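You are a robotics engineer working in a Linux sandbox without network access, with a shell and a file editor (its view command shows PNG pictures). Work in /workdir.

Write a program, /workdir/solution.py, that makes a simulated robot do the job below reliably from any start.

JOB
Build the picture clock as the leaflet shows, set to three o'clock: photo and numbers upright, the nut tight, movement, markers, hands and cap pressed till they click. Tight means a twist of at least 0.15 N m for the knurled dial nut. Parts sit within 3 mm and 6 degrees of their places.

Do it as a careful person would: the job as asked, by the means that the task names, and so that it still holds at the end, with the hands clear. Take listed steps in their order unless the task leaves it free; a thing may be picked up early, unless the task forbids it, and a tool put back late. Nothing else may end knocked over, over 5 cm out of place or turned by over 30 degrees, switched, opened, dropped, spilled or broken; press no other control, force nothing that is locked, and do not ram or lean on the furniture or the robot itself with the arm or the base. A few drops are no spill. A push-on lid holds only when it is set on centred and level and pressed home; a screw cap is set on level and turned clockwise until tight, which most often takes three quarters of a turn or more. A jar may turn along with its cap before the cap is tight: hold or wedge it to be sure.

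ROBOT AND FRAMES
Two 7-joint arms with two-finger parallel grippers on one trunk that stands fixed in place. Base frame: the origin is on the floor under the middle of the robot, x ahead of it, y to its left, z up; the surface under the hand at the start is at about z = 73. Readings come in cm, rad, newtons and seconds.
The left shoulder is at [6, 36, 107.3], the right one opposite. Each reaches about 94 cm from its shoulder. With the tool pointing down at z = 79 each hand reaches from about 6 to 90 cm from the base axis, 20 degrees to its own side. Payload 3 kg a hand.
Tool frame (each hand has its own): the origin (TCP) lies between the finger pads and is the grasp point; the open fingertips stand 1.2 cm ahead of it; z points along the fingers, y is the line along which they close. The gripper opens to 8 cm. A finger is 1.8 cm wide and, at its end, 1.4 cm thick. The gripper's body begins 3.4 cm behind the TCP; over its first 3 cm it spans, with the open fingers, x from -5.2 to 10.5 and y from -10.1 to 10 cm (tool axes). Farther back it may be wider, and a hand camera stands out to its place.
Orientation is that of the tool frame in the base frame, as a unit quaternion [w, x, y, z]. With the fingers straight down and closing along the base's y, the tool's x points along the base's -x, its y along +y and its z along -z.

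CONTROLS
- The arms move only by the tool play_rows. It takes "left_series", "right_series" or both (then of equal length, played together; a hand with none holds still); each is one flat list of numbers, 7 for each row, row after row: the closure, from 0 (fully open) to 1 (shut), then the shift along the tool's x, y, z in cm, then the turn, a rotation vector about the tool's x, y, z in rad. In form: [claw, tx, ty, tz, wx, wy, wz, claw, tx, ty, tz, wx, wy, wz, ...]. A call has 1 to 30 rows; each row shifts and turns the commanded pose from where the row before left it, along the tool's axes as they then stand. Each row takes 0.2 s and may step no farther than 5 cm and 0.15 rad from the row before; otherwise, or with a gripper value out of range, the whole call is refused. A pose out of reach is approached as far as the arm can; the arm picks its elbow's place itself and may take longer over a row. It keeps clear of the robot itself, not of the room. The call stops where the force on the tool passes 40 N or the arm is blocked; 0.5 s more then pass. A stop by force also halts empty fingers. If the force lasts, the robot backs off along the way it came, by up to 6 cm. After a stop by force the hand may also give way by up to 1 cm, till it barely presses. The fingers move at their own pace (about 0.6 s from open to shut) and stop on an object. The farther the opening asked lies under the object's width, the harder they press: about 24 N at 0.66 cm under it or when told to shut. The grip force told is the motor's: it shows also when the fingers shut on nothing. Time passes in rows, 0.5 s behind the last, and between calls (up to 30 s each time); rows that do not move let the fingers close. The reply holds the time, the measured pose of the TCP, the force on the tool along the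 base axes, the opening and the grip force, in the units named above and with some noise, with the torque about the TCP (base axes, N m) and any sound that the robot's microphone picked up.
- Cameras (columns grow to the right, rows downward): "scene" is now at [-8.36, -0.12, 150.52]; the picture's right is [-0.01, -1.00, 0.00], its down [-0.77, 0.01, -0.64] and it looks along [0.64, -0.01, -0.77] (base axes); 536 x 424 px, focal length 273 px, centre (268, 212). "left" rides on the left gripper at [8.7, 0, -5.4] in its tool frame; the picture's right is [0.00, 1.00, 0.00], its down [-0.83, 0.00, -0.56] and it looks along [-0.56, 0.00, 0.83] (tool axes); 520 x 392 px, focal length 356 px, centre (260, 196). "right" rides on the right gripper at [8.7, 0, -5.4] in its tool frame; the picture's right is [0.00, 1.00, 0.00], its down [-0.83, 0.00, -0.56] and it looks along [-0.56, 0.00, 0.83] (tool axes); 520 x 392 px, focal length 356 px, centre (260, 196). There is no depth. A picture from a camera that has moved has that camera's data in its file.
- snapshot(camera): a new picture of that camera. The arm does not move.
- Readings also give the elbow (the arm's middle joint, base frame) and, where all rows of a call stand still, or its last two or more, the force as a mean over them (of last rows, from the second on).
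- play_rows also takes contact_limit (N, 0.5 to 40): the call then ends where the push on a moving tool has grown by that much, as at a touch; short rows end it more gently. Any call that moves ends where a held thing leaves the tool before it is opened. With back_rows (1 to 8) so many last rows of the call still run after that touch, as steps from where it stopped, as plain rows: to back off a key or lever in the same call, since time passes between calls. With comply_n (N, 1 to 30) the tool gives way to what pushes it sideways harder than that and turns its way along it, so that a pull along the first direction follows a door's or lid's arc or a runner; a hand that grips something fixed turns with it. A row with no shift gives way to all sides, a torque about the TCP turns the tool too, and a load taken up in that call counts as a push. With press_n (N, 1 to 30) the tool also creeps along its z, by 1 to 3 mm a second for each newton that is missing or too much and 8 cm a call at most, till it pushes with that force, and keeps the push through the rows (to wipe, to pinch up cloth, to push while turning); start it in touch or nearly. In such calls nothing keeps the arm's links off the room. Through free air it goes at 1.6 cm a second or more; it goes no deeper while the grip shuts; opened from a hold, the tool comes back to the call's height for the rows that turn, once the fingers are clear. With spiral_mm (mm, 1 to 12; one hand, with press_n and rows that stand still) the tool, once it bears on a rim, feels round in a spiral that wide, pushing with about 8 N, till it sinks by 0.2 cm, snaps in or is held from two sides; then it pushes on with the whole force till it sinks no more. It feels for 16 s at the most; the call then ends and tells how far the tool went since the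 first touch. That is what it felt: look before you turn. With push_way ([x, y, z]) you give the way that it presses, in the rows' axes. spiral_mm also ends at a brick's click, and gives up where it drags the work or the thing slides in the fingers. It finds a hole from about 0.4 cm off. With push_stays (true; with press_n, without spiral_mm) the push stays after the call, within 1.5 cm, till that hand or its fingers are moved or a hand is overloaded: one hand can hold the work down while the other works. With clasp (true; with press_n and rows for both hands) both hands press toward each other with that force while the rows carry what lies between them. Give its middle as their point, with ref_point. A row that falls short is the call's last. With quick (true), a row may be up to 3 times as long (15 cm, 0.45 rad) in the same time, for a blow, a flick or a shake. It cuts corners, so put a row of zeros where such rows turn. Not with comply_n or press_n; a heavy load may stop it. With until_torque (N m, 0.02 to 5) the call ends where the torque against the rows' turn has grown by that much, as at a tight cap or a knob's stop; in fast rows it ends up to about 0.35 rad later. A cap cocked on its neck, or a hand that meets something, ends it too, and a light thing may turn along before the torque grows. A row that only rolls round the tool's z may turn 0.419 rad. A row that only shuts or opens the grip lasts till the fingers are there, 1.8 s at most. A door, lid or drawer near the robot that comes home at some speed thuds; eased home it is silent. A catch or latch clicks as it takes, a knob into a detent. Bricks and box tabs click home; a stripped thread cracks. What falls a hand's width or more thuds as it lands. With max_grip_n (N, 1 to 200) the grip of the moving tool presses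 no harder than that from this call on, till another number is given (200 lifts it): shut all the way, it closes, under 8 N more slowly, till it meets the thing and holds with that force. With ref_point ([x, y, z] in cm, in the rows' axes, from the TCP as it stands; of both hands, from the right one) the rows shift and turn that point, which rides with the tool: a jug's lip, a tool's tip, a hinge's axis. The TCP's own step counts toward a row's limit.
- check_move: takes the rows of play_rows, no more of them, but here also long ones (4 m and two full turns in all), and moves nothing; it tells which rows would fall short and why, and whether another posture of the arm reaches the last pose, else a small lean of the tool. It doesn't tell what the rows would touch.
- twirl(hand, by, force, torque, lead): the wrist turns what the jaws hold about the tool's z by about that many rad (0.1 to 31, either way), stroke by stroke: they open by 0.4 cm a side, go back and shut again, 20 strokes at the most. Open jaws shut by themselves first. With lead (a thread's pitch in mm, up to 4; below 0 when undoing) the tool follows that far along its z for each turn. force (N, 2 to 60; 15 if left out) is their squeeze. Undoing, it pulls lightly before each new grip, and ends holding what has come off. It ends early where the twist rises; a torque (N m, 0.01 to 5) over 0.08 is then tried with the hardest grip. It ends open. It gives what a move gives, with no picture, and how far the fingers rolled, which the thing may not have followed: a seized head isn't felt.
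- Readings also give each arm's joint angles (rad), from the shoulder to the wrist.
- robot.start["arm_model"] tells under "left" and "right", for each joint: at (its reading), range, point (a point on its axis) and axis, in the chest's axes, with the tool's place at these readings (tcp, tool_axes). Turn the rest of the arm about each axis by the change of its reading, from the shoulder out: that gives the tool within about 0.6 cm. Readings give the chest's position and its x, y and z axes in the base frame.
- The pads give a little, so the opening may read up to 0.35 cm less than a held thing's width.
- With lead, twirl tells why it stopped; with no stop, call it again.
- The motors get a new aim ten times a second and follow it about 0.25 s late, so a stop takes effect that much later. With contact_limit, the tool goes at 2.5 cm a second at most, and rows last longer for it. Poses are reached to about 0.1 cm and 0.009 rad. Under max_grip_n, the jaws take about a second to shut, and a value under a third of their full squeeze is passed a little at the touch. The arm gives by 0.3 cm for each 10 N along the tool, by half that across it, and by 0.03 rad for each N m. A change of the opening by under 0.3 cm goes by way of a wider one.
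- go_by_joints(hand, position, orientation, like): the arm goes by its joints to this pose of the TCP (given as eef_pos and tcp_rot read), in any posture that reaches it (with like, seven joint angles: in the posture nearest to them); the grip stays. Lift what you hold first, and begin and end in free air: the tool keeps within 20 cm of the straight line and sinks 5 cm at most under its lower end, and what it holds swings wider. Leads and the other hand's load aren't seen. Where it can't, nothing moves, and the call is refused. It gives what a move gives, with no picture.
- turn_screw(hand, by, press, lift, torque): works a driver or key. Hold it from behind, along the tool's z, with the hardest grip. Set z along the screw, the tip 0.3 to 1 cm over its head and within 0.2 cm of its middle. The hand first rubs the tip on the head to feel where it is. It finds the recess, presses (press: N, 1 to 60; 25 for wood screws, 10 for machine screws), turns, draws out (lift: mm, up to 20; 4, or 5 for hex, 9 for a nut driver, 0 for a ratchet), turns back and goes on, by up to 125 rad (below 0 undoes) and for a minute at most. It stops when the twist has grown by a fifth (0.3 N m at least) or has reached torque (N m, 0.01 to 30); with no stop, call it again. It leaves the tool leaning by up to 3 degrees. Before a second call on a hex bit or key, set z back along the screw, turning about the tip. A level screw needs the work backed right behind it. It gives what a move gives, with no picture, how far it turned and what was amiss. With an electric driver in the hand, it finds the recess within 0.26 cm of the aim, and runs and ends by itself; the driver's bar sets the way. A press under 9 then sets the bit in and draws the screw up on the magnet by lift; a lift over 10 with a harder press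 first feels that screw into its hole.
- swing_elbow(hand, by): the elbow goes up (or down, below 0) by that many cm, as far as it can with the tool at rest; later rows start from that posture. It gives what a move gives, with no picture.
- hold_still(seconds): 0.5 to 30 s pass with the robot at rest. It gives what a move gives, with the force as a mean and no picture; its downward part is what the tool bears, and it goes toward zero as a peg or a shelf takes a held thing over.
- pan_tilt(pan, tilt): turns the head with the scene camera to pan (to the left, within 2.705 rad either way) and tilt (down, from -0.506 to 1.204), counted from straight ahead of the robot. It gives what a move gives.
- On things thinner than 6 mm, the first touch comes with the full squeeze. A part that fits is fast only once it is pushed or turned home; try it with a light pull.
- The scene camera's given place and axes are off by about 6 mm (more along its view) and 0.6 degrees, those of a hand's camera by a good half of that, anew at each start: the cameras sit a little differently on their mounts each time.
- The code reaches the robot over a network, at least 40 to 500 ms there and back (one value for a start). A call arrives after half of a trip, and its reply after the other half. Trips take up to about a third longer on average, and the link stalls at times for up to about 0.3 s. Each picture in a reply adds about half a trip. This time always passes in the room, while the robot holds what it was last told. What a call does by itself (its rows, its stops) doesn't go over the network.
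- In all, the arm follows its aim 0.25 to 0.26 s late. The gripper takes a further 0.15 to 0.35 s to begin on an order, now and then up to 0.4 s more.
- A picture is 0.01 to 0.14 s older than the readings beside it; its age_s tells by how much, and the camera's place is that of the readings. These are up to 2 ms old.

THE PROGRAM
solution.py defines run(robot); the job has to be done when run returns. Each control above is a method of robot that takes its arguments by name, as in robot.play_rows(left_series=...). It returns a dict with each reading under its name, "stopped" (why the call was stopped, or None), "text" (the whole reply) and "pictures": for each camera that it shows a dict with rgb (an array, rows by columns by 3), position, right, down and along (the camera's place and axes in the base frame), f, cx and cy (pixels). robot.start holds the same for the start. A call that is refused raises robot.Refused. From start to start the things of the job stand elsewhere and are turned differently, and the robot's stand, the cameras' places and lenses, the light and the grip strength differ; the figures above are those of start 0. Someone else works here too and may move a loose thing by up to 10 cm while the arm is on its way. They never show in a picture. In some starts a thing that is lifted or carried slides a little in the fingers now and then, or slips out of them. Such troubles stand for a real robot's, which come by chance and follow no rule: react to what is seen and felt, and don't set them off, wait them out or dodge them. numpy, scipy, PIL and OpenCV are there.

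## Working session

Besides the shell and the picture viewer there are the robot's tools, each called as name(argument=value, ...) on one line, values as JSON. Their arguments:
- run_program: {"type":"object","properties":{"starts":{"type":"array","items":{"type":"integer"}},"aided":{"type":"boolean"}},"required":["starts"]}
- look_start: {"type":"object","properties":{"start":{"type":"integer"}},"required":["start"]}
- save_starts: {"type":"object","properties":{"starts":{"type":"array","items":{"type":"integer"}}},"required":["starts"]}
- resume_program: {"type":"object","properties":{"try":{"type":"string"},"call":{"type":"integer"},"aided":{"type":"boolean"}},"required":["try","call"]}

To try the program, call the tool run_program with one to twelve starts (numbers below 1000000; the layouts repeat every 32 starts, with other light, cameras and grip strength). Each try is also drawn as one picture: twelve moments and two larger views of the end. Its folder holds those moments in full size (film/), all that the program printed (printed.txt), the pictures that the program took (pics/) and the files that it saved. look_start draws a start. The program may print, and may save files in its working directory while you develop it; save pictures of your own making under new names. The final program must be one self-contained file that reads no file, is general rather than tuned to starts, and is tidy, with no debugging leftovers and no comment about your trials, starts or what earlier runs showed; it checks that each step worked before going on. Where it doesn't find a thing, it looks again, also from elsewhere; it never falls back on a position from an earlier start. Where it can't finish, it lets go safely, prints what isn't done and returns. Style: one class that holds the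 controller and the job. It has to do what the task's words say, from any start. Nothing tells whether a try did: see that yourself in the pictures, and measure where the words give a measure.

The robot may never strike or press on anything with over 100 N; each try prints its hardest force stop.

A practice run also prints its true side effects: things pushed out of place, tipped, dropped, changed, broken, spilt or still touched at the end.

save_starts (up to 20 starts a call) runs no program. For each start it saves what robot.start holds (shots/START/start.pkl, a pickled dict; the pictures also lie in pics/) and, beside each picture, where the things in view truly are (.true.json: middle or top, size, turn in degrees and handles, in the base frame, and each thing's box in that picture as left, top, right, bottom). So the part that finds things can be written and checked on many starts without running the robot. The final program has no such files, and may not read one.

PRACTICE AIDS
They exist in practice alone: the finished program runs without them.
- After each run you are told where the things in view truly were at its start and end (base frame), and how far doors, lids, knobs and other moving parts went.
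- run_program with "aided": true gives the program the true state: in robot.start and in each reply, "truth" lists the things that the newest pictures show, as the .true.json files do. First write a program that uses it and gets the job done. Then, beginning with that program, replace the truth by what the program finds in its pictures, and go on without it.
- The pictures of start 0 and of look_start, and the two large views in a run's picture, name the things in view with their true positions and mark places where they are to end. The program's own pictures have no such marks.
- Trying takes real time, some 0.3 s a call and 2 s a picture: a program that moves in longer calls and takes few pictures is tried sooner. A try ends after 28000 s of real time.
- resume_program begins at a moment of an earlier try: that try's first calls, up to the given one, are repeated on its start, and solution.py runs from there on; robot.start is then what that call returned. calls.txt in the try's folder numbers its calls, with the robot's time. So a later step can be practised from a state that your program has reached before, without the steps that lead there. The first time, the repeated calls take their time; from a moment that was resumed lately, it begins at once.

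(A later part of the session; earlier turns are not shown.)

```bash
cd /workdir; cat dev/a_geometry.py dev/d_reach.py
```

```text
"""Builds the picture clock as its leaflet shows it, set to three o'clock.

Every part is a small solid model. Parts are found, and followed in the fingers, by laying
the model's edges on the pictures of the hand cameras. Lengths are in cm, angles in rad.
"""
import re
from itertools import product
from types import SimpleNamespace as Bag

import cv2
import numpy as np
from scipy import ndimage
from scipy.spatial.transform import Rotation

TABLE = 73.0
UP = np.array([0.0, 0.0, 1.0])
QUARTER = np.pi / 2


# ---------------------------------------------------------------- poses (4 x 4 matrices)

def rigid(at=(0, 0, 0), turn=(0, 0, 0)):
    pose = np.eye(4)
    pose[:3, :3] = cv2.Rodrigues(np.array(turn, float))[0]
    pose[:3, 3] = at
    return pose


def yawed(at, yaw):
    return rigid(at, (0, 0, yaw))


def inverse(pose):
    return np.linalg.inv(pose)


def carry(pose, points):
    return np.asarray(points) @ pose[:3, :3].T + pose[:3, 3]


def nudged(pose, step):
    """The pose shifted by step[:3] and turned about its own origin by step[3:], in outer axes."""
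    out = rigid(turn=step[3:]) @ pose
    out[:3, 3] = pose[:3, 3] + step[:3]
    return out


def shifted(pose, shift):
    return rigid(shift) @ pose


def turn_between(first, second):
    return Rotation.from_matrix(second[:3, :3] @ first[:3, :3].T).as_rotvec()


def gap(first, second):
    """Level distance between two poses."""
    return float(np.hypot(*(first[:2, 3] - second[:2, 3])))


def heading(pose):
    return float(np.arctan2(pose[1, 0], pose[0, 0]))


def lean(pose):
    return float(np.arccos(np.clip(pose[2, 2], -1, 1)))


def wrap(angle, period=2 * np.pi):
    return (angle + period / 2) % period - period / 2


def unit(vectors):
    return vectors / np.maximum(np.linalg.norm(vectors, axis=-1, keepdims=True), 1e-9)


def tool_pose(at, yaw, pitch=0.0):
    """Fingers down. At yaw 0 they close along y; pitch swings them away from the camera's side."""
    return yawed(at, yaw) @ rigid(turn=(0, np.pi - pitch, 0))


# ---------------------------------------------------------------- solid models

def ring(radius, x=0.0, y=0.0, count=24):
    angle = (np.arange(count) + 0.5) * 2 * np.pi / count
    return np.c_[x + radius * np.cos(angle), y + radius * np.sin(angle)]


def oblong(x0, x1, y0, y1):
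    return np.array([(x0, y0), (x1, y0), (x1, y1), (x0, y1)], float)


def square(half, x=0.0, y=0.0):
    return oblong(x - half, x + half, y - half, y + half)


def solid(outline, levels, paint):
    """A convex body: the outline (anticlockwise), scaled at each (scale, height) of levels."""
    rings = np.array([np.c_[np.multiply(outline, s), np.full(len(outline), z)] for s, z in levels])
    ahead = np.roll(rings, -1, axis=1)
    sides = unit(np.cross(ahead[:-1] - rings[:-1], rings[1:] - rings[:-1]))
    lid = np.broadcast_to(UP, rings[:1].shape)
    faces = np.concatenate([-lid, sides, lid])
    edges = [(rings, ahead, faces[:-1], faces[1:], True),
             (rings[:-1], rings[1:], np.roll(sides, 1, axis=1), sides, len(outline) < 12)]
    normals = np.vstack([-UP, sides.reshape(-1, 3), UP])
    anchors = np.vstack([rings[0, 0], rings[:-1].reshape(-1, 3), rings[-1, 0]])
    return Bag(edges=edges, paint=paint, corners=rings.reshape(-1, 3),
               planes=(normals, (normals * anchors).sum(1)))


def prism(outline, low, high, paint):
    return solid(outline, [(1, low), (1, high)], paint)


def lathe(levels, paint):
    return solid(ring(1.0), levels, paint)


def mark(outline, height, facing=1):
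    """A line on a level face: the rim of a hole, or print."""
    points = np.c_[outline, np.full(len(outline), height)]
    normal = np.broadcast_to(UP * facing, points.shape)
    return Bag(edges=[(points, np.roll(points, -1, axis=0), normal, normal, True)], paint=None, corners=None)


def shape(spacing, *pieces, probe=0.11):
    """Pieces joined into a model that holds points along all of its edges."""
    rows = []
    for piece in pieces:
        for *arrays, sharp in piece.edges:
            for start, end, one, other in zip(*(np.reshape(a, (-1, 3)) for a in arrays)):
                length = np.linalg.norm(end - start)
                count = max(1, round(length / spacing))
                for share in (np.arange(count) + 0.5) / count:
                    rows.append((start + share * (end - start), (end - start) / length, one, other,
                                 length / count, sharp, PAINTS.index(piece.paint)))
    points, along, one, other, length, sharp, paint = (np.array(column) for column in zip(*rows))
    bodies = [piece for piece in pieces if piece.corners is not None]
    corners = np.vstack([body.corners for body in bodies])
    return Bag(points=points, along=along, one=one, other=other, length=length, sharp=sharp, paint=paint,
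               bodies=bodies, corners=corners, middle=(corners.min(0) + corners.max(0)) / 2,
               extent=np.linalg.norm(np.ptp(corners, axis=0)) / 2, probe=probe)


def clock_hand(hole, blade):
    return shape(0.3, prism(ring(0.9), 0, 0.8, "dark"), prism(np.array(blade), 0, 0.15, "dark"),
                 mark(ring(hole, count=12), 0.8), mark(ring(hole, count=12), 0, -1))


PAINTS = ("no wood", "brass", "dark", "blue", None)
TILE_HOLES = {9: (-7.8, 0), 6: (0, -7.8), 3: (7.8, 0), 12: (0, 7.8)}
STUD_HOLES = [(4.5, 7.8), (7.8, 4.5), (7.8, -4.5), (4.5, -7.8), (-4.5, -7.8), (-7.8, -4.5), (-7.8, 4.5), (-4.5, 7.8)]
RACK_SQUARE_HOLES = [(-8.1, 5.6), (2.7, 0), (8.1, 0), (-2.7, -5.6)]
RACK_ROUND_HOLES = [h for h in product((-8.1, -2.7, 2.7, 8.1), (-5.6, 0, 5.6)) if h not in RACK_SQUARE_HOLES]
POCKET = [(-2.53, -3.63), (2.53, -3.63), (2.53, -2.1), (4.6, -2.1), (4.6, 0.7), (2.53, 0.7), (2.53, 2.23),
          (-2.53, 2.23), (-2.53, 0.7), (-4.6, 0.7), (-4.6, -2.1), (-2.53, -2.1)]
CASE_TOP, CASE_FLOOR, RACK_TOP, RECESS, PIN = 3.6, 2.1, 1.6, 5.63, 0.8

SHAPES = {
    "case": shape(0.6, prism(square(10), 0, CASE_FLOOR, None),
                  *[prism(bar, CASE_FLOOR, CASE_TOP, None) for bar in (
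                      oblong(-10, 10, RECESS, 10), oblong(-10, 10, -10, -RECESS),
                      oblong(RECESS, 10, -10, 10), oblong(-10, -RECESS, -10, 10))]),
    "case face": shape(0.5, prism(square(10), 0, CASE_TOP, None), mark(square(RECESS), CASE_TOP),
                       *[mark(square(0.62, *h), CASE_TOP) for h in TILE_HOLES.values()],
                       *[mark(ring(0.41, *h, count=10), CASE_TOP) for h in STUD_HOLES]),
    "pocket": shape(0.4, prism(square(0.01), 0, 0.01, None), mark(np.array(POCKET), CASE_FLOOR)),
    "rack": shape(0.5, prism(oblong(-10.6, 10.6, -8.2, 8.2), 0, RACK_TOP, None),
                  *[mark(square(0.62, *h), RACK_TOP) for h in RACK_SQUARE_HOLES],
                  *[mark(ring(0.42, *h, count=10), RACK_TOP) for h in RACK_ROUND_HOLES]),
    "movement": shape(0.35, prism(oblong(-2.5, 2.5, -3.6, 2.2), 0, 1.6, "no wood"),
                      mark(oblong(-1.83, 1.83, -3.05, -1.8), 1.6), prism(ring(0.6, count=16), 1.6, 4.0, None),
                      prism(ring(0.4, count=12), 4.0, 4.9, None), prism(ring(0.2, count=12), 4.9, 6.3, None), probe=0.45),
    "photo": shape(0.5, prism(square(5.6), 0, 0.4, "no wood"), prism(ring(1.68), 0.4, 1.4, None),
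                   mark(ring(0.66, count=12), 1.4), probe=0.6),
    "nut": shape(0.3, lathe([(1.2, 0), (1.3, 0.12), (1.3, 0.68), (1.2, 0.8)], "brass"),
                 mark(ring(0.63, count=16), 0.8), mark(ring(0.63, count=16), 0, -1)),
    "tile": shape(0.25, prism(square(1.27), PIN, 1.67, "dark"), prism(square(0.58), 0, PIN, "dark")),
    "stud": shape(0.2, lathe([(0.78, 0.78), (0.78, 1.52), (0.66, 1.67)], "brass"),
                  solid(ring(1.0, count=12), [(0.33, 0), (0.4, 0.08), (0.4, 0.78)], "brass")),
    "hour": clock_hand(0.44, [(0.8, -0.28), (2.65, -0.58), (4.2, -0.08), (4.2, 0.08), (2.65, 0.58), (0.8, 0.28)]),
    "minute": clock_hand(0.24, [(0.28, 0.8), (0.4, 3.8), (0.08, 6.2), (-0.08, 6.2), (-0.4, 3.8), (-0.28, 0.8)]),
    "cap": shape(0.2, lathe([(0.81, 0), (0.81, 0.8), (0.46, 1.1)], "brass"), mark(ring(0.24, count=8), 0, -1)),
    "hanger": shape(0.5, prism(oblong(-1.5, 1.5, 10, 12.7), 0, 0.6, None)),
}


def turns(count, period=2 * np.pi):
    return np.arange(count) * period / count


def traits(paint, widths, hub, rests, roam=0.5, twins=(0,)):
    """How to know a part: the paint and half widths of its blob, the middle of its thickest piece, the
    (tilt, yaws) it can rest in, how far the blob may lie from that middle, and turns that look alike."""
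    return Bag(paint=paint, widths=widths, hub=np.array(hub, float), rests=rests, roam=roam, twins=twins)


KINDS = {
    "movement": traits("dark", (1.0, 4), (0, -0.7, 0.8), [(0, turns(12, np.pi))], 3.0, turns(4)),
    "photo": traits("blue", (1.0, 7), (0, 0, 0.4), [(0, turns(12, QUARTER))], 5.0),
    "nut": traits("brass", (0.3, 1.9), (0, 0, 0.4), [(0, [0]), (QUARTER, turns(6, np.pi))]),
    "tile": traits("dark", (0.5, 2.3), (0, 0, 1.25), [
        (0, turns(6, QUARTER)), (np.pi, turns(6, QUARTER)), (0.85, turns(16)), (QUARTER, turns(16))]),
    "stud": traits("brass", (0.3, 1.5), (0, 0, 1.25), [(0, [0]), (np.pi, [0]), (1.1, turns(12)), (QUARTER, turns(12))]),
    "hour": traits("dark", (0.5, 1.5), (0, 0, 0.4), [(0, turns(24))]),
    "minute": traits("dark", (0.5, 1.5), (0, 0, 0.4), [(0, turns(36))]),
    "cap": traits("brass", (0.3, 1.5), (0, 0, 0.5), [(0, [0]), (np.pi, [0]), (QUARTER, turns(8))]),
}
SIX = [(0.3, 0.62), (0.05, 0.72), (-0.22, 0.56), (-0.34, 0.12), (-0.26, -0.28), (0, -0.44), (0.26, -0.32),
       (0.35, -0.04), (0.24, 0.2), (0, 0.27), (-0.3, 0.08)]
NUMERALS = {
    6: [SIX],
    9: [[(-x, 0.28 - y) for x, y in SIX]],
    3: [[(-0.32, 0.52), (0, 0.72), (0.3, 0.55), (0.26, 0.26), (-0.05, 0.15), (0.28, 0.04), (0.34, -0.22), (0, -0.44), (-0.34, -0.24)]],
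    12: [[(-0.78, 0.5), (-0.46, 0.72), (-0.46, -0.44)], [(-0.78, -0.44), (-0.16, -0.44)],
         [(0.18, 0.5), (0.48, 0.72), (0.78, 0.52), (0.68, 0.2), (0.18, -0.3), (0.18, -0.44), (0.8, -0.44)]],
}
ROUND = ("nut", "stud", "cap")
LEAFLET_LEAN = 0.33


# ---------------------------------------------------------------- room for the hand and reach of the arm

SIDES = {"left": 1, "right": -1}
PARKED = {hand: tool_pose((40, 37 * side, 108), 0) for hand, side in SIDES.items()}


def lattice(xs, ys, zs, spacing):
    """Points on the sides and on the leading face of a box in the tool's frame."""
    points = np.array(list(product(*(np.linspace(*ends, 2 + int(np.ptp(ends) / spacing)) for ends in (xs, ys, zs)))))
    return points[(points == points.max(0)).any(1) | (points == points.min(0))[:, :2].any(1)]


FINGER = np.vstack([lattice((-0.9, 0.9), (0, 1.4), (-0.7, 1.2), 0.65),
                    [(x, y, z) for x in (-1.1, 0, 1.1) for y, z in ((2.1, -1.6), (2.8, -2.6))]])
BODY = np.vstack([lattice((-2.1, 2.1), (-10.2, 10.2), (-4.6, -3.4), 1.3), lattice((-2.2, 2.2), (-10.2, 10.2), (-13, -6), 2.3),
                  lattice((-5.2, -2), (-1.6, 1.6), (-8.5, -4.5), 1.3), lattice((3, 11), (-1.5, 1.5), (-8.3, -4.9), 1.4),
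                  *[np.c_[ring(4.6, count=14), np.full(14, z)] for z in (-11, -14, -17, -20, -23, -27)]])
WRIST = np.vstack([np.c_[ring(7 * np.cos(a), count=14), np.full(14, -7 * np.sin(a))] for a in (0, 0.6, 1.1, 1.4)])


def widened(heights):
    """The heights as the fingers and the hand's body must respect them, each with four growing margins."""
    def grown(margins):
        return np.dstack([cv2.dilate(heights, disc(beside)) + TABLE + over for beside, over in margins])

    return Bag(fingers=grown(((0.2, 0.08), (0.2, 0.08), (0.4, 0.08), (0.8, 0.08))),
               body=grown(((0.4, 0.2), (0.8, 0.35), (1.4, 0.5), (2.6, 0.8))))


def posture(hand, tools):
    """For each tool pose: the wrist's place, the arm's spare reach, the yaw, and the last joint's turn off its middle."""
    shoulder, along = np.array([6, 36 * SIDES[hand], 107.3]), tools[:, :3, 2]
    flange = tools[:, :3, 3] - 20.7 * along
    outward = unit((flange - shoulder) * (1, 1, 0))
    wrist = flange - 8.8 * unit(outward - along * (outward * along).sum(1, keepdims=True))
    middle = np.arctan2(outward[:, 1], outward[:, 0]) - SIDES[hand] * np.pi / 4
    twist = wrap(np.arctan2(-tools[:, 0, 1], tools[:, 1, 1]) - middle)
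    return Bag(wrist=wrist, slack=71.9 - np.linalg.norm(wrist - shoulder, axis=1), yaw=middle + twist, twist=np.abs(twist))


def intrusion(heights, tools, points, origins=None):
    """For each tool pose and margin, how far the points lie under the heights."""
    world = (points @ tools[:, :3, :3].transpose(0, 2, 1) if origins is None else points) \
        + (tools[:, :3, 3] if origins is None else origins)[:, None]
    return (heights[map_cells(world)] - np.float32(world[..., 2:])).max(1)


def finger_points(opening):
    return np.vstack([(FINGER + (0, opening / 2, 0)) * (1, side, 1) for side in (1, -1)])


def effort(hand, tools, opening, room, lenient=False):
    """How awkward each tool pose is for the hand: 0 with room and reach to spare, infinite where it can't be."""
    tools = np.reshape(tools, (-1, 4, 4))
    arm, across = posture(hand, tools), -SIDES[hand] * tools[:, 1, 3]
    cost = ramp(-arm.slack, -4, -0.7) + 0.6 * ramp(arm.twist, 1.2, 2.55) + ramp(across, 6, 24)
    cost += 4 * ramp(-arm.slack, -0.7, 0.3) + 2 * ramp(arm.twist, 2.55, 2.8)
    cost[(arm.slack < 0.7 - 0.7 * lenient) | (arm.slack > 45) | (arm.twist > 2.55 + 0.25 * lenient) | (across > 24 + lenient)] = np.inf
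    possible = np.flatnonzero(np.isfinite(cost))
    for chunk in (possible[k:k + 300] for k in range(0, len(possible), 300)):
        for depth in (intrusion(room.fingers, tools[chunk], finger_points(opening)),
                      np.maximum(intrusion(room.body, tools[chunk], BODY),
                                 intrusion(room.body, tools[chunk], WRIST, arm.wrist[chunk]))):
            cost[chunk] += np.array([np.inf, 3 if lenient else np.inf, 1.2, 0.35, 0])[(depth <= 0).sum(1)]
    return cost


def path(hand, start, end, step=4.0, turn=0.14):
    """Tool poses from start (left out) to end, turning the way that the last joint allows."""
    ends = np.array([start, end])
    first, last = (np.r_[tool[:3, 3], yaw, turn_between(np.eye(4), inverse(tool_pose((0, 0, 0), yaw)) @ tool)]
                   for tool, yaw in zip(ends, posture(hand, ends).yaw))
    way = last - first
    count = int(max(np.linalg.norm(way[:3]) / step, (abs(way[3]) + np.linalg.norm(way[4:])) / turn)) + 1
    return [tool_pose(x[:3], x[3]) @ rigid(turn=x[4:]) for x in np.linspace(first, last, count + 1)[1:]]


def sweep(hand, start, goals, step=4.0, turn=0.14):
    poses = [start]
    for goal in goals:
        poses += path(hand, poses[-1], goal, step, turn)
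    return poses


def raised(tool, by):
    return shifted(tool, by * UP)


def route(hand, start, end, load, room):
    """Waypoints from start to end: up as far as the fingers and their load need, across and down."""
    def drawn_in(tool, by, height):
        inward = np.r_[(42, 8 * SIDES[hand]) - tool[:2, 3], 0]
        return shifted(tool, inward * min(1, by / (np.linalg.norm(inward) + 1e-6)) + max(0, height - tool[2, 3]) * UP)

    def waypoints(first, last, height):
        return [drawn_in(start, 0, height), drawn_in(start, first, height), drawn_in(end, last, height), drawn_in(end, 0, height)]

    options = []
    for first, last in ((0, 0), (10, 0), (0, 10), (10, 10), (22, 22)):
        tools = np.array(sweep(hand, start, waypoints(first, last, 0), 1.5))
        arm = posture(hand, tools)
        depth = np.max([intrusion(room.body, tools, load), intrusion(room.body, tools, BODY),
                        intrusion(room.body, tools, WRIST, arm.wrist)], 0)[:, 1:] + 1.0
        for margin, risk in enumerate((8, 3, 0)):
            height = np.max((tools[:, 2, 3] + depth[:, margin])[depth[:, margin] > 0], initial=TABLE)
            cost = risk + max(0, height - 82) + 0.3 * (first + last) + 20 * max(0, 0.5 - arm.slack.min())
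            options.append((cost, first, last, height))
    _, first, last, height = min(options)
    if height > 112:
        raise RuntimeError("there is no clear way for the hand")
    return waypoints(first, last, height) + [end]


# ---------------------------------------------------------------- the leaflet's steps and how to hold the parts

def handling(width, band, low, entry, force):
    """How to hold and fit a part: its width between the fingers, the heights on it that they may pinch, the
    least height of the fingertips over its foot, how high over its seat it can first touch, and the push."""
    return Bag(width=width, band=band, low=low, entry=entry, force=force)


HANDLING = {
    "movement": handling(1.2, (2.2, 3.8), 2.0, 3.1, 20), "photo": handling(3.36, (0.45, 1.4), 0.57, 4.5, 10),
    "nut": handling(2.6, (0, 0.76), 0.2, 3.1, 5), "tile": handling(2.6, (0.8, 1.7), 1.08, 0.8, 12),
    "stud": handling(1.6, (0.8, 1.6), 1.08, 0.8, 12), "hour": handling(1.8, (0, 0.8), 0.2, 2.2, 12),
    "minute": handling(1.8, (0, 0.8), 0.2, 1.3, 12), "cap": handling(1.62, (0, 0.8), 0.18, 0.5, 12),
}
BLADES = {"hour": (1, 0, 0), "minute": (0, 1, 0)}
UPRIGHTING = [(0, 0), (0.15, 1.5), (0.95, 4), (QUARTER, 5), (1.75, 5.5), (1.85, 6.5), (1.95, 8)]  # (tilt when put down, cost)


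def leaflet_steps(case):
    def step(name, kind, seat, number=None):
        return Bag(name=name, kind=kind, seat=rigid(seat), number=number)

    holes = sorted(STUD_HOLES, key=lambda hole: carry(case, (*hole, 0))[1])
    return [step("movement", "movement", (0, 0, 0.5)), step("photo", "photo", (0, 0, 2.3), 0), step("nut", "nut", (0, 0, 3.7)),
            *[step(f"tile {number}", "tile", (*hole, CASE_TOP - PIN), number) for number, hole in TILE_HOLES.items()],
            *[step(f"stud {k + 1}", "stud", (*hole, CASE_TOP - PIN)) for k, hole in enumerate(holes)],
            step("hour hand", "hour", (0, 0, 4.6)), step("minute hand", "minute", (0, 0, 5.5)), step("cap", "cap", (0, 0, 6.3))]


def upright(part):
    return lean(part.pose) < 0.2


def lowest(points, pose):
    return carry(pose, points)[:, 2].min()


def grasps(part, manner):
    """Ways to pinch the part, as a list of groups of (tool pose, cost); those of a group differ only by a shift.

    A rough pinch comes from any side, so that the part may turn as the fingers close.
    """
    how, axis = HANDLING[part.kind], part.pose[:3, 2]
    line = carry(part.pose, np.outer(np.linspace(*how.band, 17), UP))
    if upright(part):
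        limit, pitches = part.pose[2, 3] + how.low, (0, -0.2, 0.2, -0.35, 0.35, -0.5, 0.5, -0.65, -0.8)
    else:
        limit, pitches = lowest(SHAPES[part.kind].corners, part.pose) + 0.15, np.arange(-0.88, 0.6, 0.08)
    if abs(axis[2]) < 0.95 and not manner.rough:
        yaws = np.arctan2(axis[1], axis[0]) + turns(2)
    else:
        yaws = heading(part.pose) + turns(4 if part.kind == "tile" and not manner.rough else 48 if manner.lenient else 24)
    groups = []
    for yaw, pitch in product(yaws, pitches):
        tool, cost, over = tool_pose(line[8], yaw, pitch), (2.5 if upright(part) or manner.rough else 0.5) * abs(pitch), 0
        if manner.rough:
            across = carry(inverse(tool) @ part.pose, SHAPES[part.kind].corners)[:, 1]
            if np.ptp(across) > manner.opening - 0.3:
                continue
            tool = tool @ rigid((0, (across.min() + across.max()) / 2, 0))
            cost += abs(np.sin(2 * (yaw - heading(part.pose))))
        if part.kind in BLADES:
            toward_camera = tool_pose((0, 0, 0), yaw)[:3, 0] @ part.pose[:3, :3] @ BLADES[part.kind]
            cost += 0.8 * (1 - toward_camera) if abs(toward_camera) > 0.6 else 3
            over = 0.1 * (abs(toward_camera) <= 0.6)
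        tool = raised(tool, max(limit + over - lowest(FINGER, tool), -0.3))
        group = []
        for slide in np.linspace(-1.6, 1.6, 17):
            slid = shifted(tool, slide * np.array([np.cos(yaw), np.sin(yaw), 0]))
            x, _, z = ((line - slid[:3, 3]) @ slid[:3, :3]).T
            pinched = (np.abs(x) < 0.75) & (z < 1.2)
            length = pinched.mean() * np.ptp(how.band)
            if length > 0.28:
                group.append((slid, cost + 4 * max(0, 0.55 - length) + 0.8 * abs(x[pinched].mean())))
        if group:
            groups.append(sorted(group, key=lambda grasp: grasp[1])[:6])
    return groups


def pickups(part, hand, room, manner):
    """The grasps that the hand can reach, as (the tool's pose in the part's frame, cost); the best first."""
    groups = grasps(part, manner)
    costs = iter(effort(hand, [tool for group in groups for tool, _ in group], manner.opening, room, manner.lenient))
    best = [min(((tool, cost + next(costs)) for tool, cost in group), key=lambda grasp: grasp[1]) for group in groups]
    return sorted(((inverse(part.pose) @ tool, cost) for tool, cost in best if cost < np.inf), key=lambda pickup: pickup[1])


def manners(part):
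    """Ways to go about picking the part up, from the safest to the last resort."""
    width = HANDLING[part.kind].width
    ways = [(width + 1.2, False, False), (width + 0.5, False, False), (width + 0.35, True, False)]
    if part.kind == "tile" or part.kind in ROUND and not upright(part):
        ways += [(width + more, True, True) for more in (1.4, 1.0, 0.6)]
    return [Bag(opening=opening, lenient=lenient, rough=rough) for opening, lenient, rough in ways]


def layings(part, hold, spots, yaw, rough):
    """Poses to put the held part down in, as (pose, cost): upright, or else nearer to it, or at least in the open."""
    now, axis = lean(part.pose), (part.pose @ hold)[:3, 1]
    tilts = [(now, 0 if upright(part) else 12 + 12 * part.layings)]
    if not rough:
        tilts = [(0, 0)] if upright(part) else tilts + [(tilt, cost) for tilt, cost in UPRIGHTING if tilt < now - 0.3]
    toward_upright = np.sign(np.cross(part.pose[:3, 2], UP) @ axis) if now < 3 else 0
    for (tilt, cost), way in product(tilts, (1, -1)):
        turned = rigid(turn=way * (now - tilt) * axis) @ part.pose
        if (way == (toward_upright or 1) or now >= 3) and (turned @ hold)[2, 2] < -0.55:
            turned = raised(turned, TABLE - min(lowest(SHAPES[part.kind].corners, turned), lowest(FINGER, turned @ hold) - 0.12))
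            fall = lowest(SHAPES[part.kind].corners, turned) - TABLE
            for turn in turns(12):
                pose = yawed((0, 0, 0), turn) @ turned
                astray = 0 if part.kind in ROUND else 0.2 * abs(wrap(heading(pose) - yaw))
                for place, crowding in spots:
                    yield shifted(pose, np.r_[place - pose[:2, 3], 0]), cost + crowding + astray + (10 if tilt < 0.2 else 1) * fall


def cheapest_moves(hand, options, release, room):
    """Of the options (hold, end pose of the part, cost), those whose end the hand can reach, with their whole cost."""
    costs = effort(hand, [end @ hold for hold, end, _ in options], release, room) + [cost for _, _, cost in options]
    return [Bag(hand=hand, hold=options[k][0], end=options[k][1], cost=costs[k]) for k in np.argsort(costs)[:12] if costs[k] < np.inf]


def open_spots(heights, count=3):
    """Places on the table where both hands have the most room to put a part down, as (place, cost)."""
    cost = (ramp(-distance_to(heights > 0), -8, -2.5) * 3 + ramp(-distance_to(heights > 3), -13, -5)
            + np.linalg.norm((PLACES - (44, 0)) / (14, 22), axis=-1) ** 2 + 9 * (PLACES[..., 0] < 36))
    spots = []
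    for _ in range(count):
        cell = np.unravel_index(cost.argmin(), CELLS)
        spots.append((map_place(cell), 0.5 * cost[cell]))
        cost[away_from(map_place(cell)) < 7] = np.inf
    return spots


def viewing_pose(point, yaw, pitch, distance):
    """The tool pose whose camera looks at the point from that far."""
    camera = tool_pose((0, 0, 0), yaw, pitch) @ MOUNT
    return tool_pose(point - distance * camera[:3, 2] - camera[:3, 3], yaw, pitch)
```

```bash
cd /workdir; cat dev/b_vision.py; cat dev/z_debug.py
```

```text
# ---------------------------------------------------------------- pictures

MOUNT = rigid((8.64, 0, -5.37)) @ rigid(turn=(0, -0.597, 0)) @ rigid(turn=(0, 0, QUARTER))
FLAT = (1.0, 1.0, 0, 0, 0, 0.3)


def finger_outlines(width):
    """For each finger, corners that span its pad and its shank, in the tool's frame."""
    pad = list(product((-0.9, 0.9), (0, 1.4), (-0.7, 1.2)))
    shank = list(product((-1.05, 1.05), (0.7, 1.5), (-0.7,))) + list(product((-1.1, 1.1), (1.4, 2.8), (-2.6,)))
    return [(np.array(part) + (0, width / 2, 0)) * (1, side, 1) for side in (1, -1) for part in (pad, shank)]


def ramp(values, low, high):
    return np.clip((values - low) / (high - low), 0, 1)


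def hues(rgb):
    """Red over green and green over blue, as logarithms."""
    return np.log(np.float32(rgb) + 8) @ np.float32([[1, 0], [-1, 1], [0, -1]])


def wood_hue(pictures):
    """The colour that most of a camera's pictures of the table show."""
    seen = np.vstack([hues(cv2.blur(picture["rgb"], (5, 5))[:280:6, ::6]).reshape(-1, 2) for picture in pictures])
    warm = seen[(seen.sum(1) > np.percentile(seen.sum(1), 45)) & (seen.sum(1) < np.percentile(seen.sum(1), 95))]
    return np.median(warm, 0)


def paint_map(smooth, wood):
    """How much each pixel looks like each of the PAINTS."""
    red, green = np.moveaxis(hues(smooth) - wood, 2, 0)
    timber = ramp(cv2.GaussianBlur(2.2 * red - green, (0, 0), 1.0), -0.1, -0.06)
    small = cv2.resize(smooth[..., 0], None, fx=0.25, fy=0.25, interpolation=cv2.INTER_AREA)
    around = cv2.morphologyEx(cv2.medianBlur(np.uint8(small), 11), cv2.MORPH_CLOSE, np.ones((27, 27), np.uint8))
    if timber.mean() > 0.15:
        around = np.minimum(around, np.percentile(smooth[..., 0][timber > 0.5], 80))
    shade = np.log((cv2.resize(np.float32(around), smooth.shape[1::-1]) + 8) / (smooth[..., 0] + 8))
    blue = ramp(-red, 0.28, 0.4) * ramp(-green, 0.1, 0.25)
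    brass = ramp(green - 1.2 * red, 0.07, 0.25) * ramp(red, -0.2, -0.1)
    dark = ramp(shade, 0.2, 0.65) * ramp(-red - green, 0.05, 0.25) * (1 - blue)
    return np.uint8(255 * np.dstack([1 - timber * (1 - dark), brass, dark, blue]))


def make_view(picture, hand, width, camera):
    """A hand camera's picture with its edge and colour maps. camera: its mount's error and its colour of wood."""
    told = np.eye(4)
    told[:3, :3] = Rotation.from_matrix(np.array([picture[k] for k in ("right", "down", "along")]).T).as_matrix()
    told[:3, 3] = picture["position"]
    rgb = np.ascontiguousarray(picture["rgb"])
    smooth = cv2.GaussianBlur(np.float32(rgb), (0, 0), 0.8)
    mixed = smooth @ np.float32([[0.33, 0.8, 0.4], [0.45, -0.8, 0.6], [0.22, 0, -1.0]])
    level = cv2.GaussianBlur(mixed[..., 0], (0, 0), 2.0)[..., None] + 25
    dx, dy = (np.int16(cv2.Sobel(mixed, -1, k, 1 - k, scale=1250) / level) for k in (1, 0))
    view = Bag(hand=hand, width=width, wood=camera.wood, rgb=rgb, told=told, tool=told @ inverse(MOUNT), f=picture["f"], dx=dx, dy=dy,
               centre=np.array([picture["cx"], picture["cy"]]) - 0.5, paint=paint_map(smooth, camera.wood))
    aim_view(view, camera.fault)
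    return view


def aim_view(view, fault):
    """Sets the camera's true pose and marks the pixels that the fingers leave free."""
    view.pose = view.told @ fault
    view.eye = view.pose[:3, 3]
    free = np.zeros(view.rgb.shape[:2], np.uint8)
    free[2:-2, 2:-2] = 1
    for corners in finger_outlines(view.width):
        fill_hull(free, project(view, carry(view.tool, corners)), 0)
    view.free = cv2.erode(free, np.ones((5, 5), np.uint8))


def fill_hull(image, pixels, value):
    cv2.fillConvexPoly(image, cv2.convexHull(np.int32(np.round(np.multiply(pixels, 16)))), value, shift=4)


def project(view, points, pose=None):
    pose = view.pose if pose is None else pose
    local = (points - pose[:3, 3]) @ pose[:3, :3]
    return local[..., :2] / np.maximum(local[..., 2:], 0.5) * view.f + view.centre


def sample(image, pixels):
    """The image's values at these pixels (any leading shape), zero outside."""
    flat = np.float32(pixels).reshape(-1, pixels.shape[-2], 2)
    values = cv2.remap(image, flat, None, cv2.INTER_LINEAR)
    return np.float32(values.reshape(pixels.shape[:-1] + image.shape[2:]))


def magnification(view, point):
    """Pixels for one cm at that point."""
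    return view.f / max((point - view.eye) @ view.pose[:3, 2], 1.0)


def hidden(points, eye, things):
    """Which of the points the things, given as (shape, pose), hide from the eye."""
    out = np.zeros(len(points), bool)
    for model, pose in things:
        back = inverse(pose)
        start = carry(back, points)
        ray = unit(carry(back, eye) - start)
        if np.linalg.norm(np.cross(model.middle - start, ray), axis=1).min() > model.extent:
            continue
        for normals, offsets in (body.planes for body in model.bodies):
            slope = ray @ normals.T
            way = (offsets - 0.01 - start @ normals.T) / np.where(np.abs(slope) < 1e-9, 1e-9, slope)
            leaves = np.where(slope > -1e-9, way, np.inf).min(1)
            out |= leaves > np.maximum(np.where(slope <= -1e-9, way, -np.inf).max(1), 0) + 0.01
    return out


def visible(view, points, blockers=()):
    seen = sample(view.free, project(view, points)) > 0
    if seen.any():
        seen[seen] = ~hidden(points[seen], view.eye, blockers)
    return seen


def trace(view, model, pose, blockers=()):
    """The model's edge points that the view shows, with their pixels and outward normals."""
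    sight = unit(carry(inverse(pose), view.eye) - model.points)
    one, other = (sight * model.one).sum(1), (sight * model.other).sum(1)
    rim = (one > 0) != (other > 0)
    keep = np.flatnonzero(rim | model.sharp & (np.minimum(one, other) > 0.12))
    itself = [(model, pose)] if len(model.bodies) > 1 else []
    if len(keep):
        keep = keep[visible(view, carry(pose, model.points[keep]), itself + list(blockers))]
    world = carry(pose, model.points[keep])
    pixels = project(view, world)
    tangent = (project(view, world + 0.01 * model.along[keep] @ pose[:3, :3].T) - pixels) * 100
    outward = project(view, world + 0.01 * (model.one + model.other)[keep] @ pose[:3, :3].T) - pixels
    normal = unit(tangent[:, ::-1] * (1, -1))
    normal *= np.where((normal * outward).sum(1) < 0, -1, 1)[:, None]
    return Bag(view=view, points=model.points[keep], pixels=pixels, normal=normal, rim=rim[keep],
               paint=model.paint[keep], length=model.length[keep] * np.linalg.norm(tangent, axis=1),
               scale=magnification(view, carry(pose, model.middle)))


def traces(views, model, pose, blockers=()):
    return [edges for edges in (trace(view, model, pose, blockers) for view in views) if len(edges.points) > 3]


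def edge_strength(view, pixels, normal):
    """How sharply the colour changes across the normal."""
    change = sample(view.dx, pixels) * normal[..., :1] + sample(view.dy, pixels) * normal[..., 1:]
    return np.sqrt(np.einsum("...i,...i", change, change)) / 1e4


def match(edges, reach):
    """Looks reach cm along each normal for the picture's edge; adds its pixel and a weight."""
    edges.reach = max(1.5, round(2 * reach * edges.scale) / 2)
    steps = np.arange(-edges.reach - 0.5, edges.reach + 0.6, 0.5)
    pixels = edges.pixels[:, None] + edges.normal[:, None] * steps[:, None]
    strength = edge_strength(edges.view, pixels, edges.normal[:, None])
    peak = (strength[:, 1:-1] >= strength[:, :-2]) & (strength[:, 1:-1] > strength[:, 2:])
    merit = peak * np.sqrt(strength[:, 1:-1]) * np.exp(-0.5 * (steps[1:-1] / edges.reach) ** 2)
    best, row = merit.argmax(1) + 1, np.arange(len(pixels))
    before, top, after = (strength[row, best + k] for k in (-1, 0, 1))
    edges.offset = steps[best] + 0.25 * np.clip((before - after) / np.minimum(before - 2 * top + after, -1e-6), -1, 1)
    edges.found = edges.pixels + edges.normal * edges.offset[:, None]
    edges.clear = peak.any(1) * np.clip(top / 0.045, 0, 1)
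    edges.length = edges.length * np.where(edges.rim | (edges.paint != PAINTS.index("brass")), 1.0, 0.3)
    edges.weight = edges.clear ** 2 * np.clip(edges.length / 4, 0, 1)
    return edges


def misfit(edges, pose, camera=None):
    return ((project(edges.view, carry(pose, edges.points), camera) - edges.found) * edges.normal).sum(1)


def descend(errors, matched, start, spread):
    """Robust least squares on errors(x) in pixels; spread is how far each x is expected from zero."""
    weight = np.concatenate([edges.weight for edges in matched])
    tolerance = np.concatenate([np.full(len(edges.weight), edges.reach / 3) for edges in matched])
    x, free = start.copy(), np.flatnonzero(spread)
    now = errors(x)
    slope = np.array([(errors(x + 1e-4 * np.eye(len(x))[k]) - now) / 1e-4 for k in free]).T
    step = np.zeros(len(free))
    for _ in range(5):
        trust = weight / (1 + ((now + slope @ step) / tolerance) ** 2)
        step = -np.linalg.solve(slope.T * trust @ slope + np.diag(spread[free] ** -2.0),
                                slope.T * trust @ now + x[free] / spread[free] ** 2)
    x[free] += step
    return x


def refine(views, model, pose, spread=FLAT, reaches=(0.3, 0.2, 0.1, 0.05), blockers=(), frame=None):
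    """Moves the pose, in the axes of frame or else the base's, till the model's edges lie on those of the views."""
    frame = yawed(carry(pose, model.middle), 0) if frame is None else frame
    local, x = inverse(frame) @ pose, np.zeros(6)

    def moved(y):
        return frame @ rigid(y[:3], y[3:]) @ local

    for reach in reaches:
        matched = [match(edges, reach) for edges in traces(views, model, moved(x), blockers)]
        if matched:
            x = descend(lambda y: np.concatenate([misfit(edges, moved(y)) for edges in matched]),
                        matched, x, np.array(spread, float))
    return moved(x)


def agreement(views, model, pose, blockers=()):
    """The share of the model's visible edges that the views bear out."""
    good, total = 0.0, 20.0
    for edges in traces(views, model, pose, blockers):
        match(edges, 0.08)
        good += edges.length @ (edges.clear * np.exp(-(edges.offset / max(0.9, 0.05 * edges.scale)) ** 2))
        total += edges.length.sum()
    return good / total


def contrast(views, model, pose, shifts=((0, 0, 0),), blockers=()):
    """For each shift of the pose, how much more of the model's paint lies inside its outline than outside."""
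    good, total = np.zeros(len(shifts)), 20.0
    middle = carry(pose, model.middle)
    for edges in traces(views, model, pose, blockers):
        rim = np.flatnonzero(edges.rim & (edges.paint < PAINTS.index(None)))
        if len(rim):
            moves = project(edges.view, middle + shifts) - project(edges.view, middle)
            across = edges.normal[rim] * max(1.3, model.probe * edges.scale)
            inside, outside = (sample(edges.view.paint, edges.pixels[rim] + side * across + moves[:, None])
                               [:, np.arange(len(rim)), edges.paint[rim]] for side in (-1, 1))
            good += (inside - outside) @ edges.length[rim] / 255
            total += edges.length[rim].sum()
    return good / total


# ================= development wrapper =================
import pickle, time, os, traceback, copy
cv2.setNumThreads(1)
np.set_printoptions(precision=2, suppress=True, linewidth=200, legacy='1.25')
LOG = open('log.txt', 'w'); CTX = open('ctx.pkl', 'wb'); T0 = time.time(); TRUTH = open('truth.pkl', 'wb')
class Proxy:
    def __init__(s, robot): s.r = robot; s.start = robot.start; s.Refused = robot.Refused; s.n = 0; s.t = 0; s.truth = None; s.last = robot.start
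    def __getattr__(s, name):
        def call(**k):
            try: rep = getattr(s.r, name)(**k)
            except s.Refused as e: log('  REFUSED', name, str(e)[:200]); raise
            s.n += 1; s.t = rep.get('t', s.t); s.truth = rep.get('truth') or s.truth
            if rep.get('truth'): pickle.dump((s.n, rep['truth']), TRUTH); TRUTH.flush()
            opts = {a: b for a, b in k.items() if 'series' not in a and a != 'push_way'}
            if name == 'check_move':
                if 'every row' not in rep['text']: log('  check_move', rep['text'][:200])
            elif name != 'snapshot':
                h = B.hand or 'right'; heard = re.findall(r'heard[^\n]*', rep['text'])
                if opts or rep['stopped'] or heard or VERBOSE:
                    log('   ', name, opts, 'pos', rep[h + '_eef_pos'], 'F', rep[h + '_contact_force'], 'w', rep[h + '_width'], (rep['stopped'] or '')[:110], *heard)
                if name == 'twirl': log('     ', [l for l in rep['text'].split('\n') if 'roll' in l][:1])
            return rep
        return call
VERBOSE = False
def log(*a): print(f'{R.n:4d} {R.t:6.0f}', *a, file=LOG, flush=True)
def pp(p): return f'[{p[0,3]:.2f} {p[1,3]:.2f} {p[2,3]:.2f} h{np.degrees(heading(p)):.1f} l{np.degrees(lean(p)):.1f}]'
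def tp(p): return f'[{p[0,3]:.2f} {p[1,3]:.2f} {p[2,3]:.2f} y{np.degrees(np.arctan2(-p[0,1],p[1,1])):.0f} p{np.degrees(np.arcsin(p[2,0])):.0f}]'
def dp(a, b): return f'd{b[:3,3]-a[:3,3]} r{np.degrees(turn_between(a,b))}'
def pt(p): return f'{p.kind}{"" if p.number is None else p.number}{pp(p.pose)} m{p.merit:.2f}'
def true_near(at):
    ts = [t for t in R.truth or [] if 'case' not in t['name'] and 'rack' not in t['name']]
    if not ts: return ''
    t = min(ts, key=lambda t: np.linalg.norm(np.array(t['centre']) - at)); return f"TRUE {t['name']} {t['centre']} y{t.get('yaw')} t{t.get('tilt')}"
def state(s): return {k: v for k, v in vars(s).items() if k not in ('robot', 'reading', 'walls', 'obstacles', 'stage')}
class Debug(ClockBuilder):
    stage = ''
    def look(s):
        v = super().look()
        pickle.dump(dict(n=R.n, stage=s.stage, hand=v.hand, width=v.width, told=v.told, f=v.f, state=state(s)), CTX); CTX.flush(); return v
    def survey(s):
        s.stage = 'survey'; log('SURVEY'); t = time.process_time(); super().survey()
        log('  case', pp(s.case), 'rack', pp(s.rack), 'cpu', round(time.process_time() - t))
        for p in s.loose: log('   ', pt(p))
        pickle.dump((np.float16(s.walls), np.float16(s.obstacles)), open(f'maps{R.n}.pkl', 'wb'))
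    def search(s, place):
        s.stage = 'search'; old = list(s.loose); log('  search', place); super().search(place)
        log('    new', [pt(p) for p in s.loose if not any(p is o for o in old)], 'gone', [pt(o) for o in old if not any(p is o for p in s.loose)])
    def attempt(s, step):
        log('STEP', step.name, f'real {time.time()-T0:.0f} cpu {time.process_time():.0f}'); pickle.dump(state(s), open(f'st/{R.n}.pkl', 'wb'))
        return super().attempt(step)
    def choose(s, step):
        p, m = super().choose(step); log('  choose', pt(p), m.hand, 'final' if m.final else 'ROUGH' if m.rough else 'aside', f'cost {m.cost:.1f} open {m.opening:.1f}', tp(p.pose @ m.hold), '->', tp(m.end @ m.hold)); return p, m
    def inspect(s, part, move):
        s.stage = 'inspect'; a = part.pose; ok = None
        try: ok = super().inspect(part, move); return ok
        finally: log('  inspect', ok, pt(part), dp(a, part.pose), true_near(hub_of(part)))
    def pick(s, part, move):
        s.stage = 'pick'; g = part.pose @ move.hold; super().pick(part, move); log('  picked w', s.width(), 'elbow', s.reading[s.hand + '_elbow'], s.reading[s.hand + '_joint angles'])
    def fit_boards(s, *a):
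        r = super().fit_boards(*a); log('  calib', *[f'{h} {dp(np.eye(4), c.fault)}' for h, c in s.cameras.items()], pp(r[0]), pp(r[1])); return r
    def check_hold(s, view):
        a = s.held.pose; r = super().check_hold(view); m = SHAPES[s.held.part.kind]; p = view.tool @ s.held.pose
        log('  hold', dp(a, s.held.pose), f'agr {agreement([view], m, view.tool @ a):.2f}->{agreement([view], m, p):.2f}', 'mid', carry(p, m.middle), pp(p), true_near(carry(p, m.middle))); return r
    def check_case(s, view, *a):
        b = s.case
        try: return super().check_case(view, *a)
        finally: log('  case', pp(s.case), dp(b, s.case)[:22], f"agr {agreement([view], SHAPES['case face'], s.case, s.built()):.2f}")
    def insert(s, *a): s.stage = 'insert'; return super().insert(*a)
    def lay(s, end): s.stage = 'lay'; log('  lay', pp(end)); return super().lay(end)
    def push_home(s, step):
        ok = super().push_home(step); log('  home', ok, pp(inverse(s.case) @ s.tool() @ s.held.pose), 'seat', pp(step.seat)); return ok
    def verify(s, step):
        s.stage = 'verify'; return super().verify(step)
    def free_hand(s): s.stage = 'free'; log('FREE'); return super().free_hand()
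_print = print
def print(*a, **k):
    if not k: _print(f'{R.n:4d} {R.t:6.0f} !!', *a, file=LOG, flush=True)
    if 'Setback' not in str(a[0]): _print(*a, **k)
RESUME = None
def run(robot):
    global R, B
    os.makedirs('st', exist_ok=True); R = Proxy(robot); B = Debug(R)
    try:
        if RESUME:
            d, n = RESUME; d = '/workdir/runs/' + d; R.n = n; vars(B).update(pickle.load(open(f'{d}/st/{n}.pkl', 'rb')))
            f = max((int(f[4:-4]) for f in os.listdir(d) if f.startswith('maps') and int(f[4:-4]) <= n))
            B.walls, B.obstacles = map(np.float32, pickle.load(open(f'{d}/maps{f}.pkl', 'rb')))
            pickle.dump((np.float16(B.walls), np.float16(B.obstacles)), open(f'maps{n}.pkl', 'wb'))
            if 'left_eef_pos' not in B.reading: B.reading = R.hold_still(seconds=0.5)
        B.build()
    except Exception:
        log(traceback.format_exc()); _print(traceback.format_exc()[-600:])
    log('END', f'real {time.time()-T0:.0f} cpu {time.process_time():.0f}')
```

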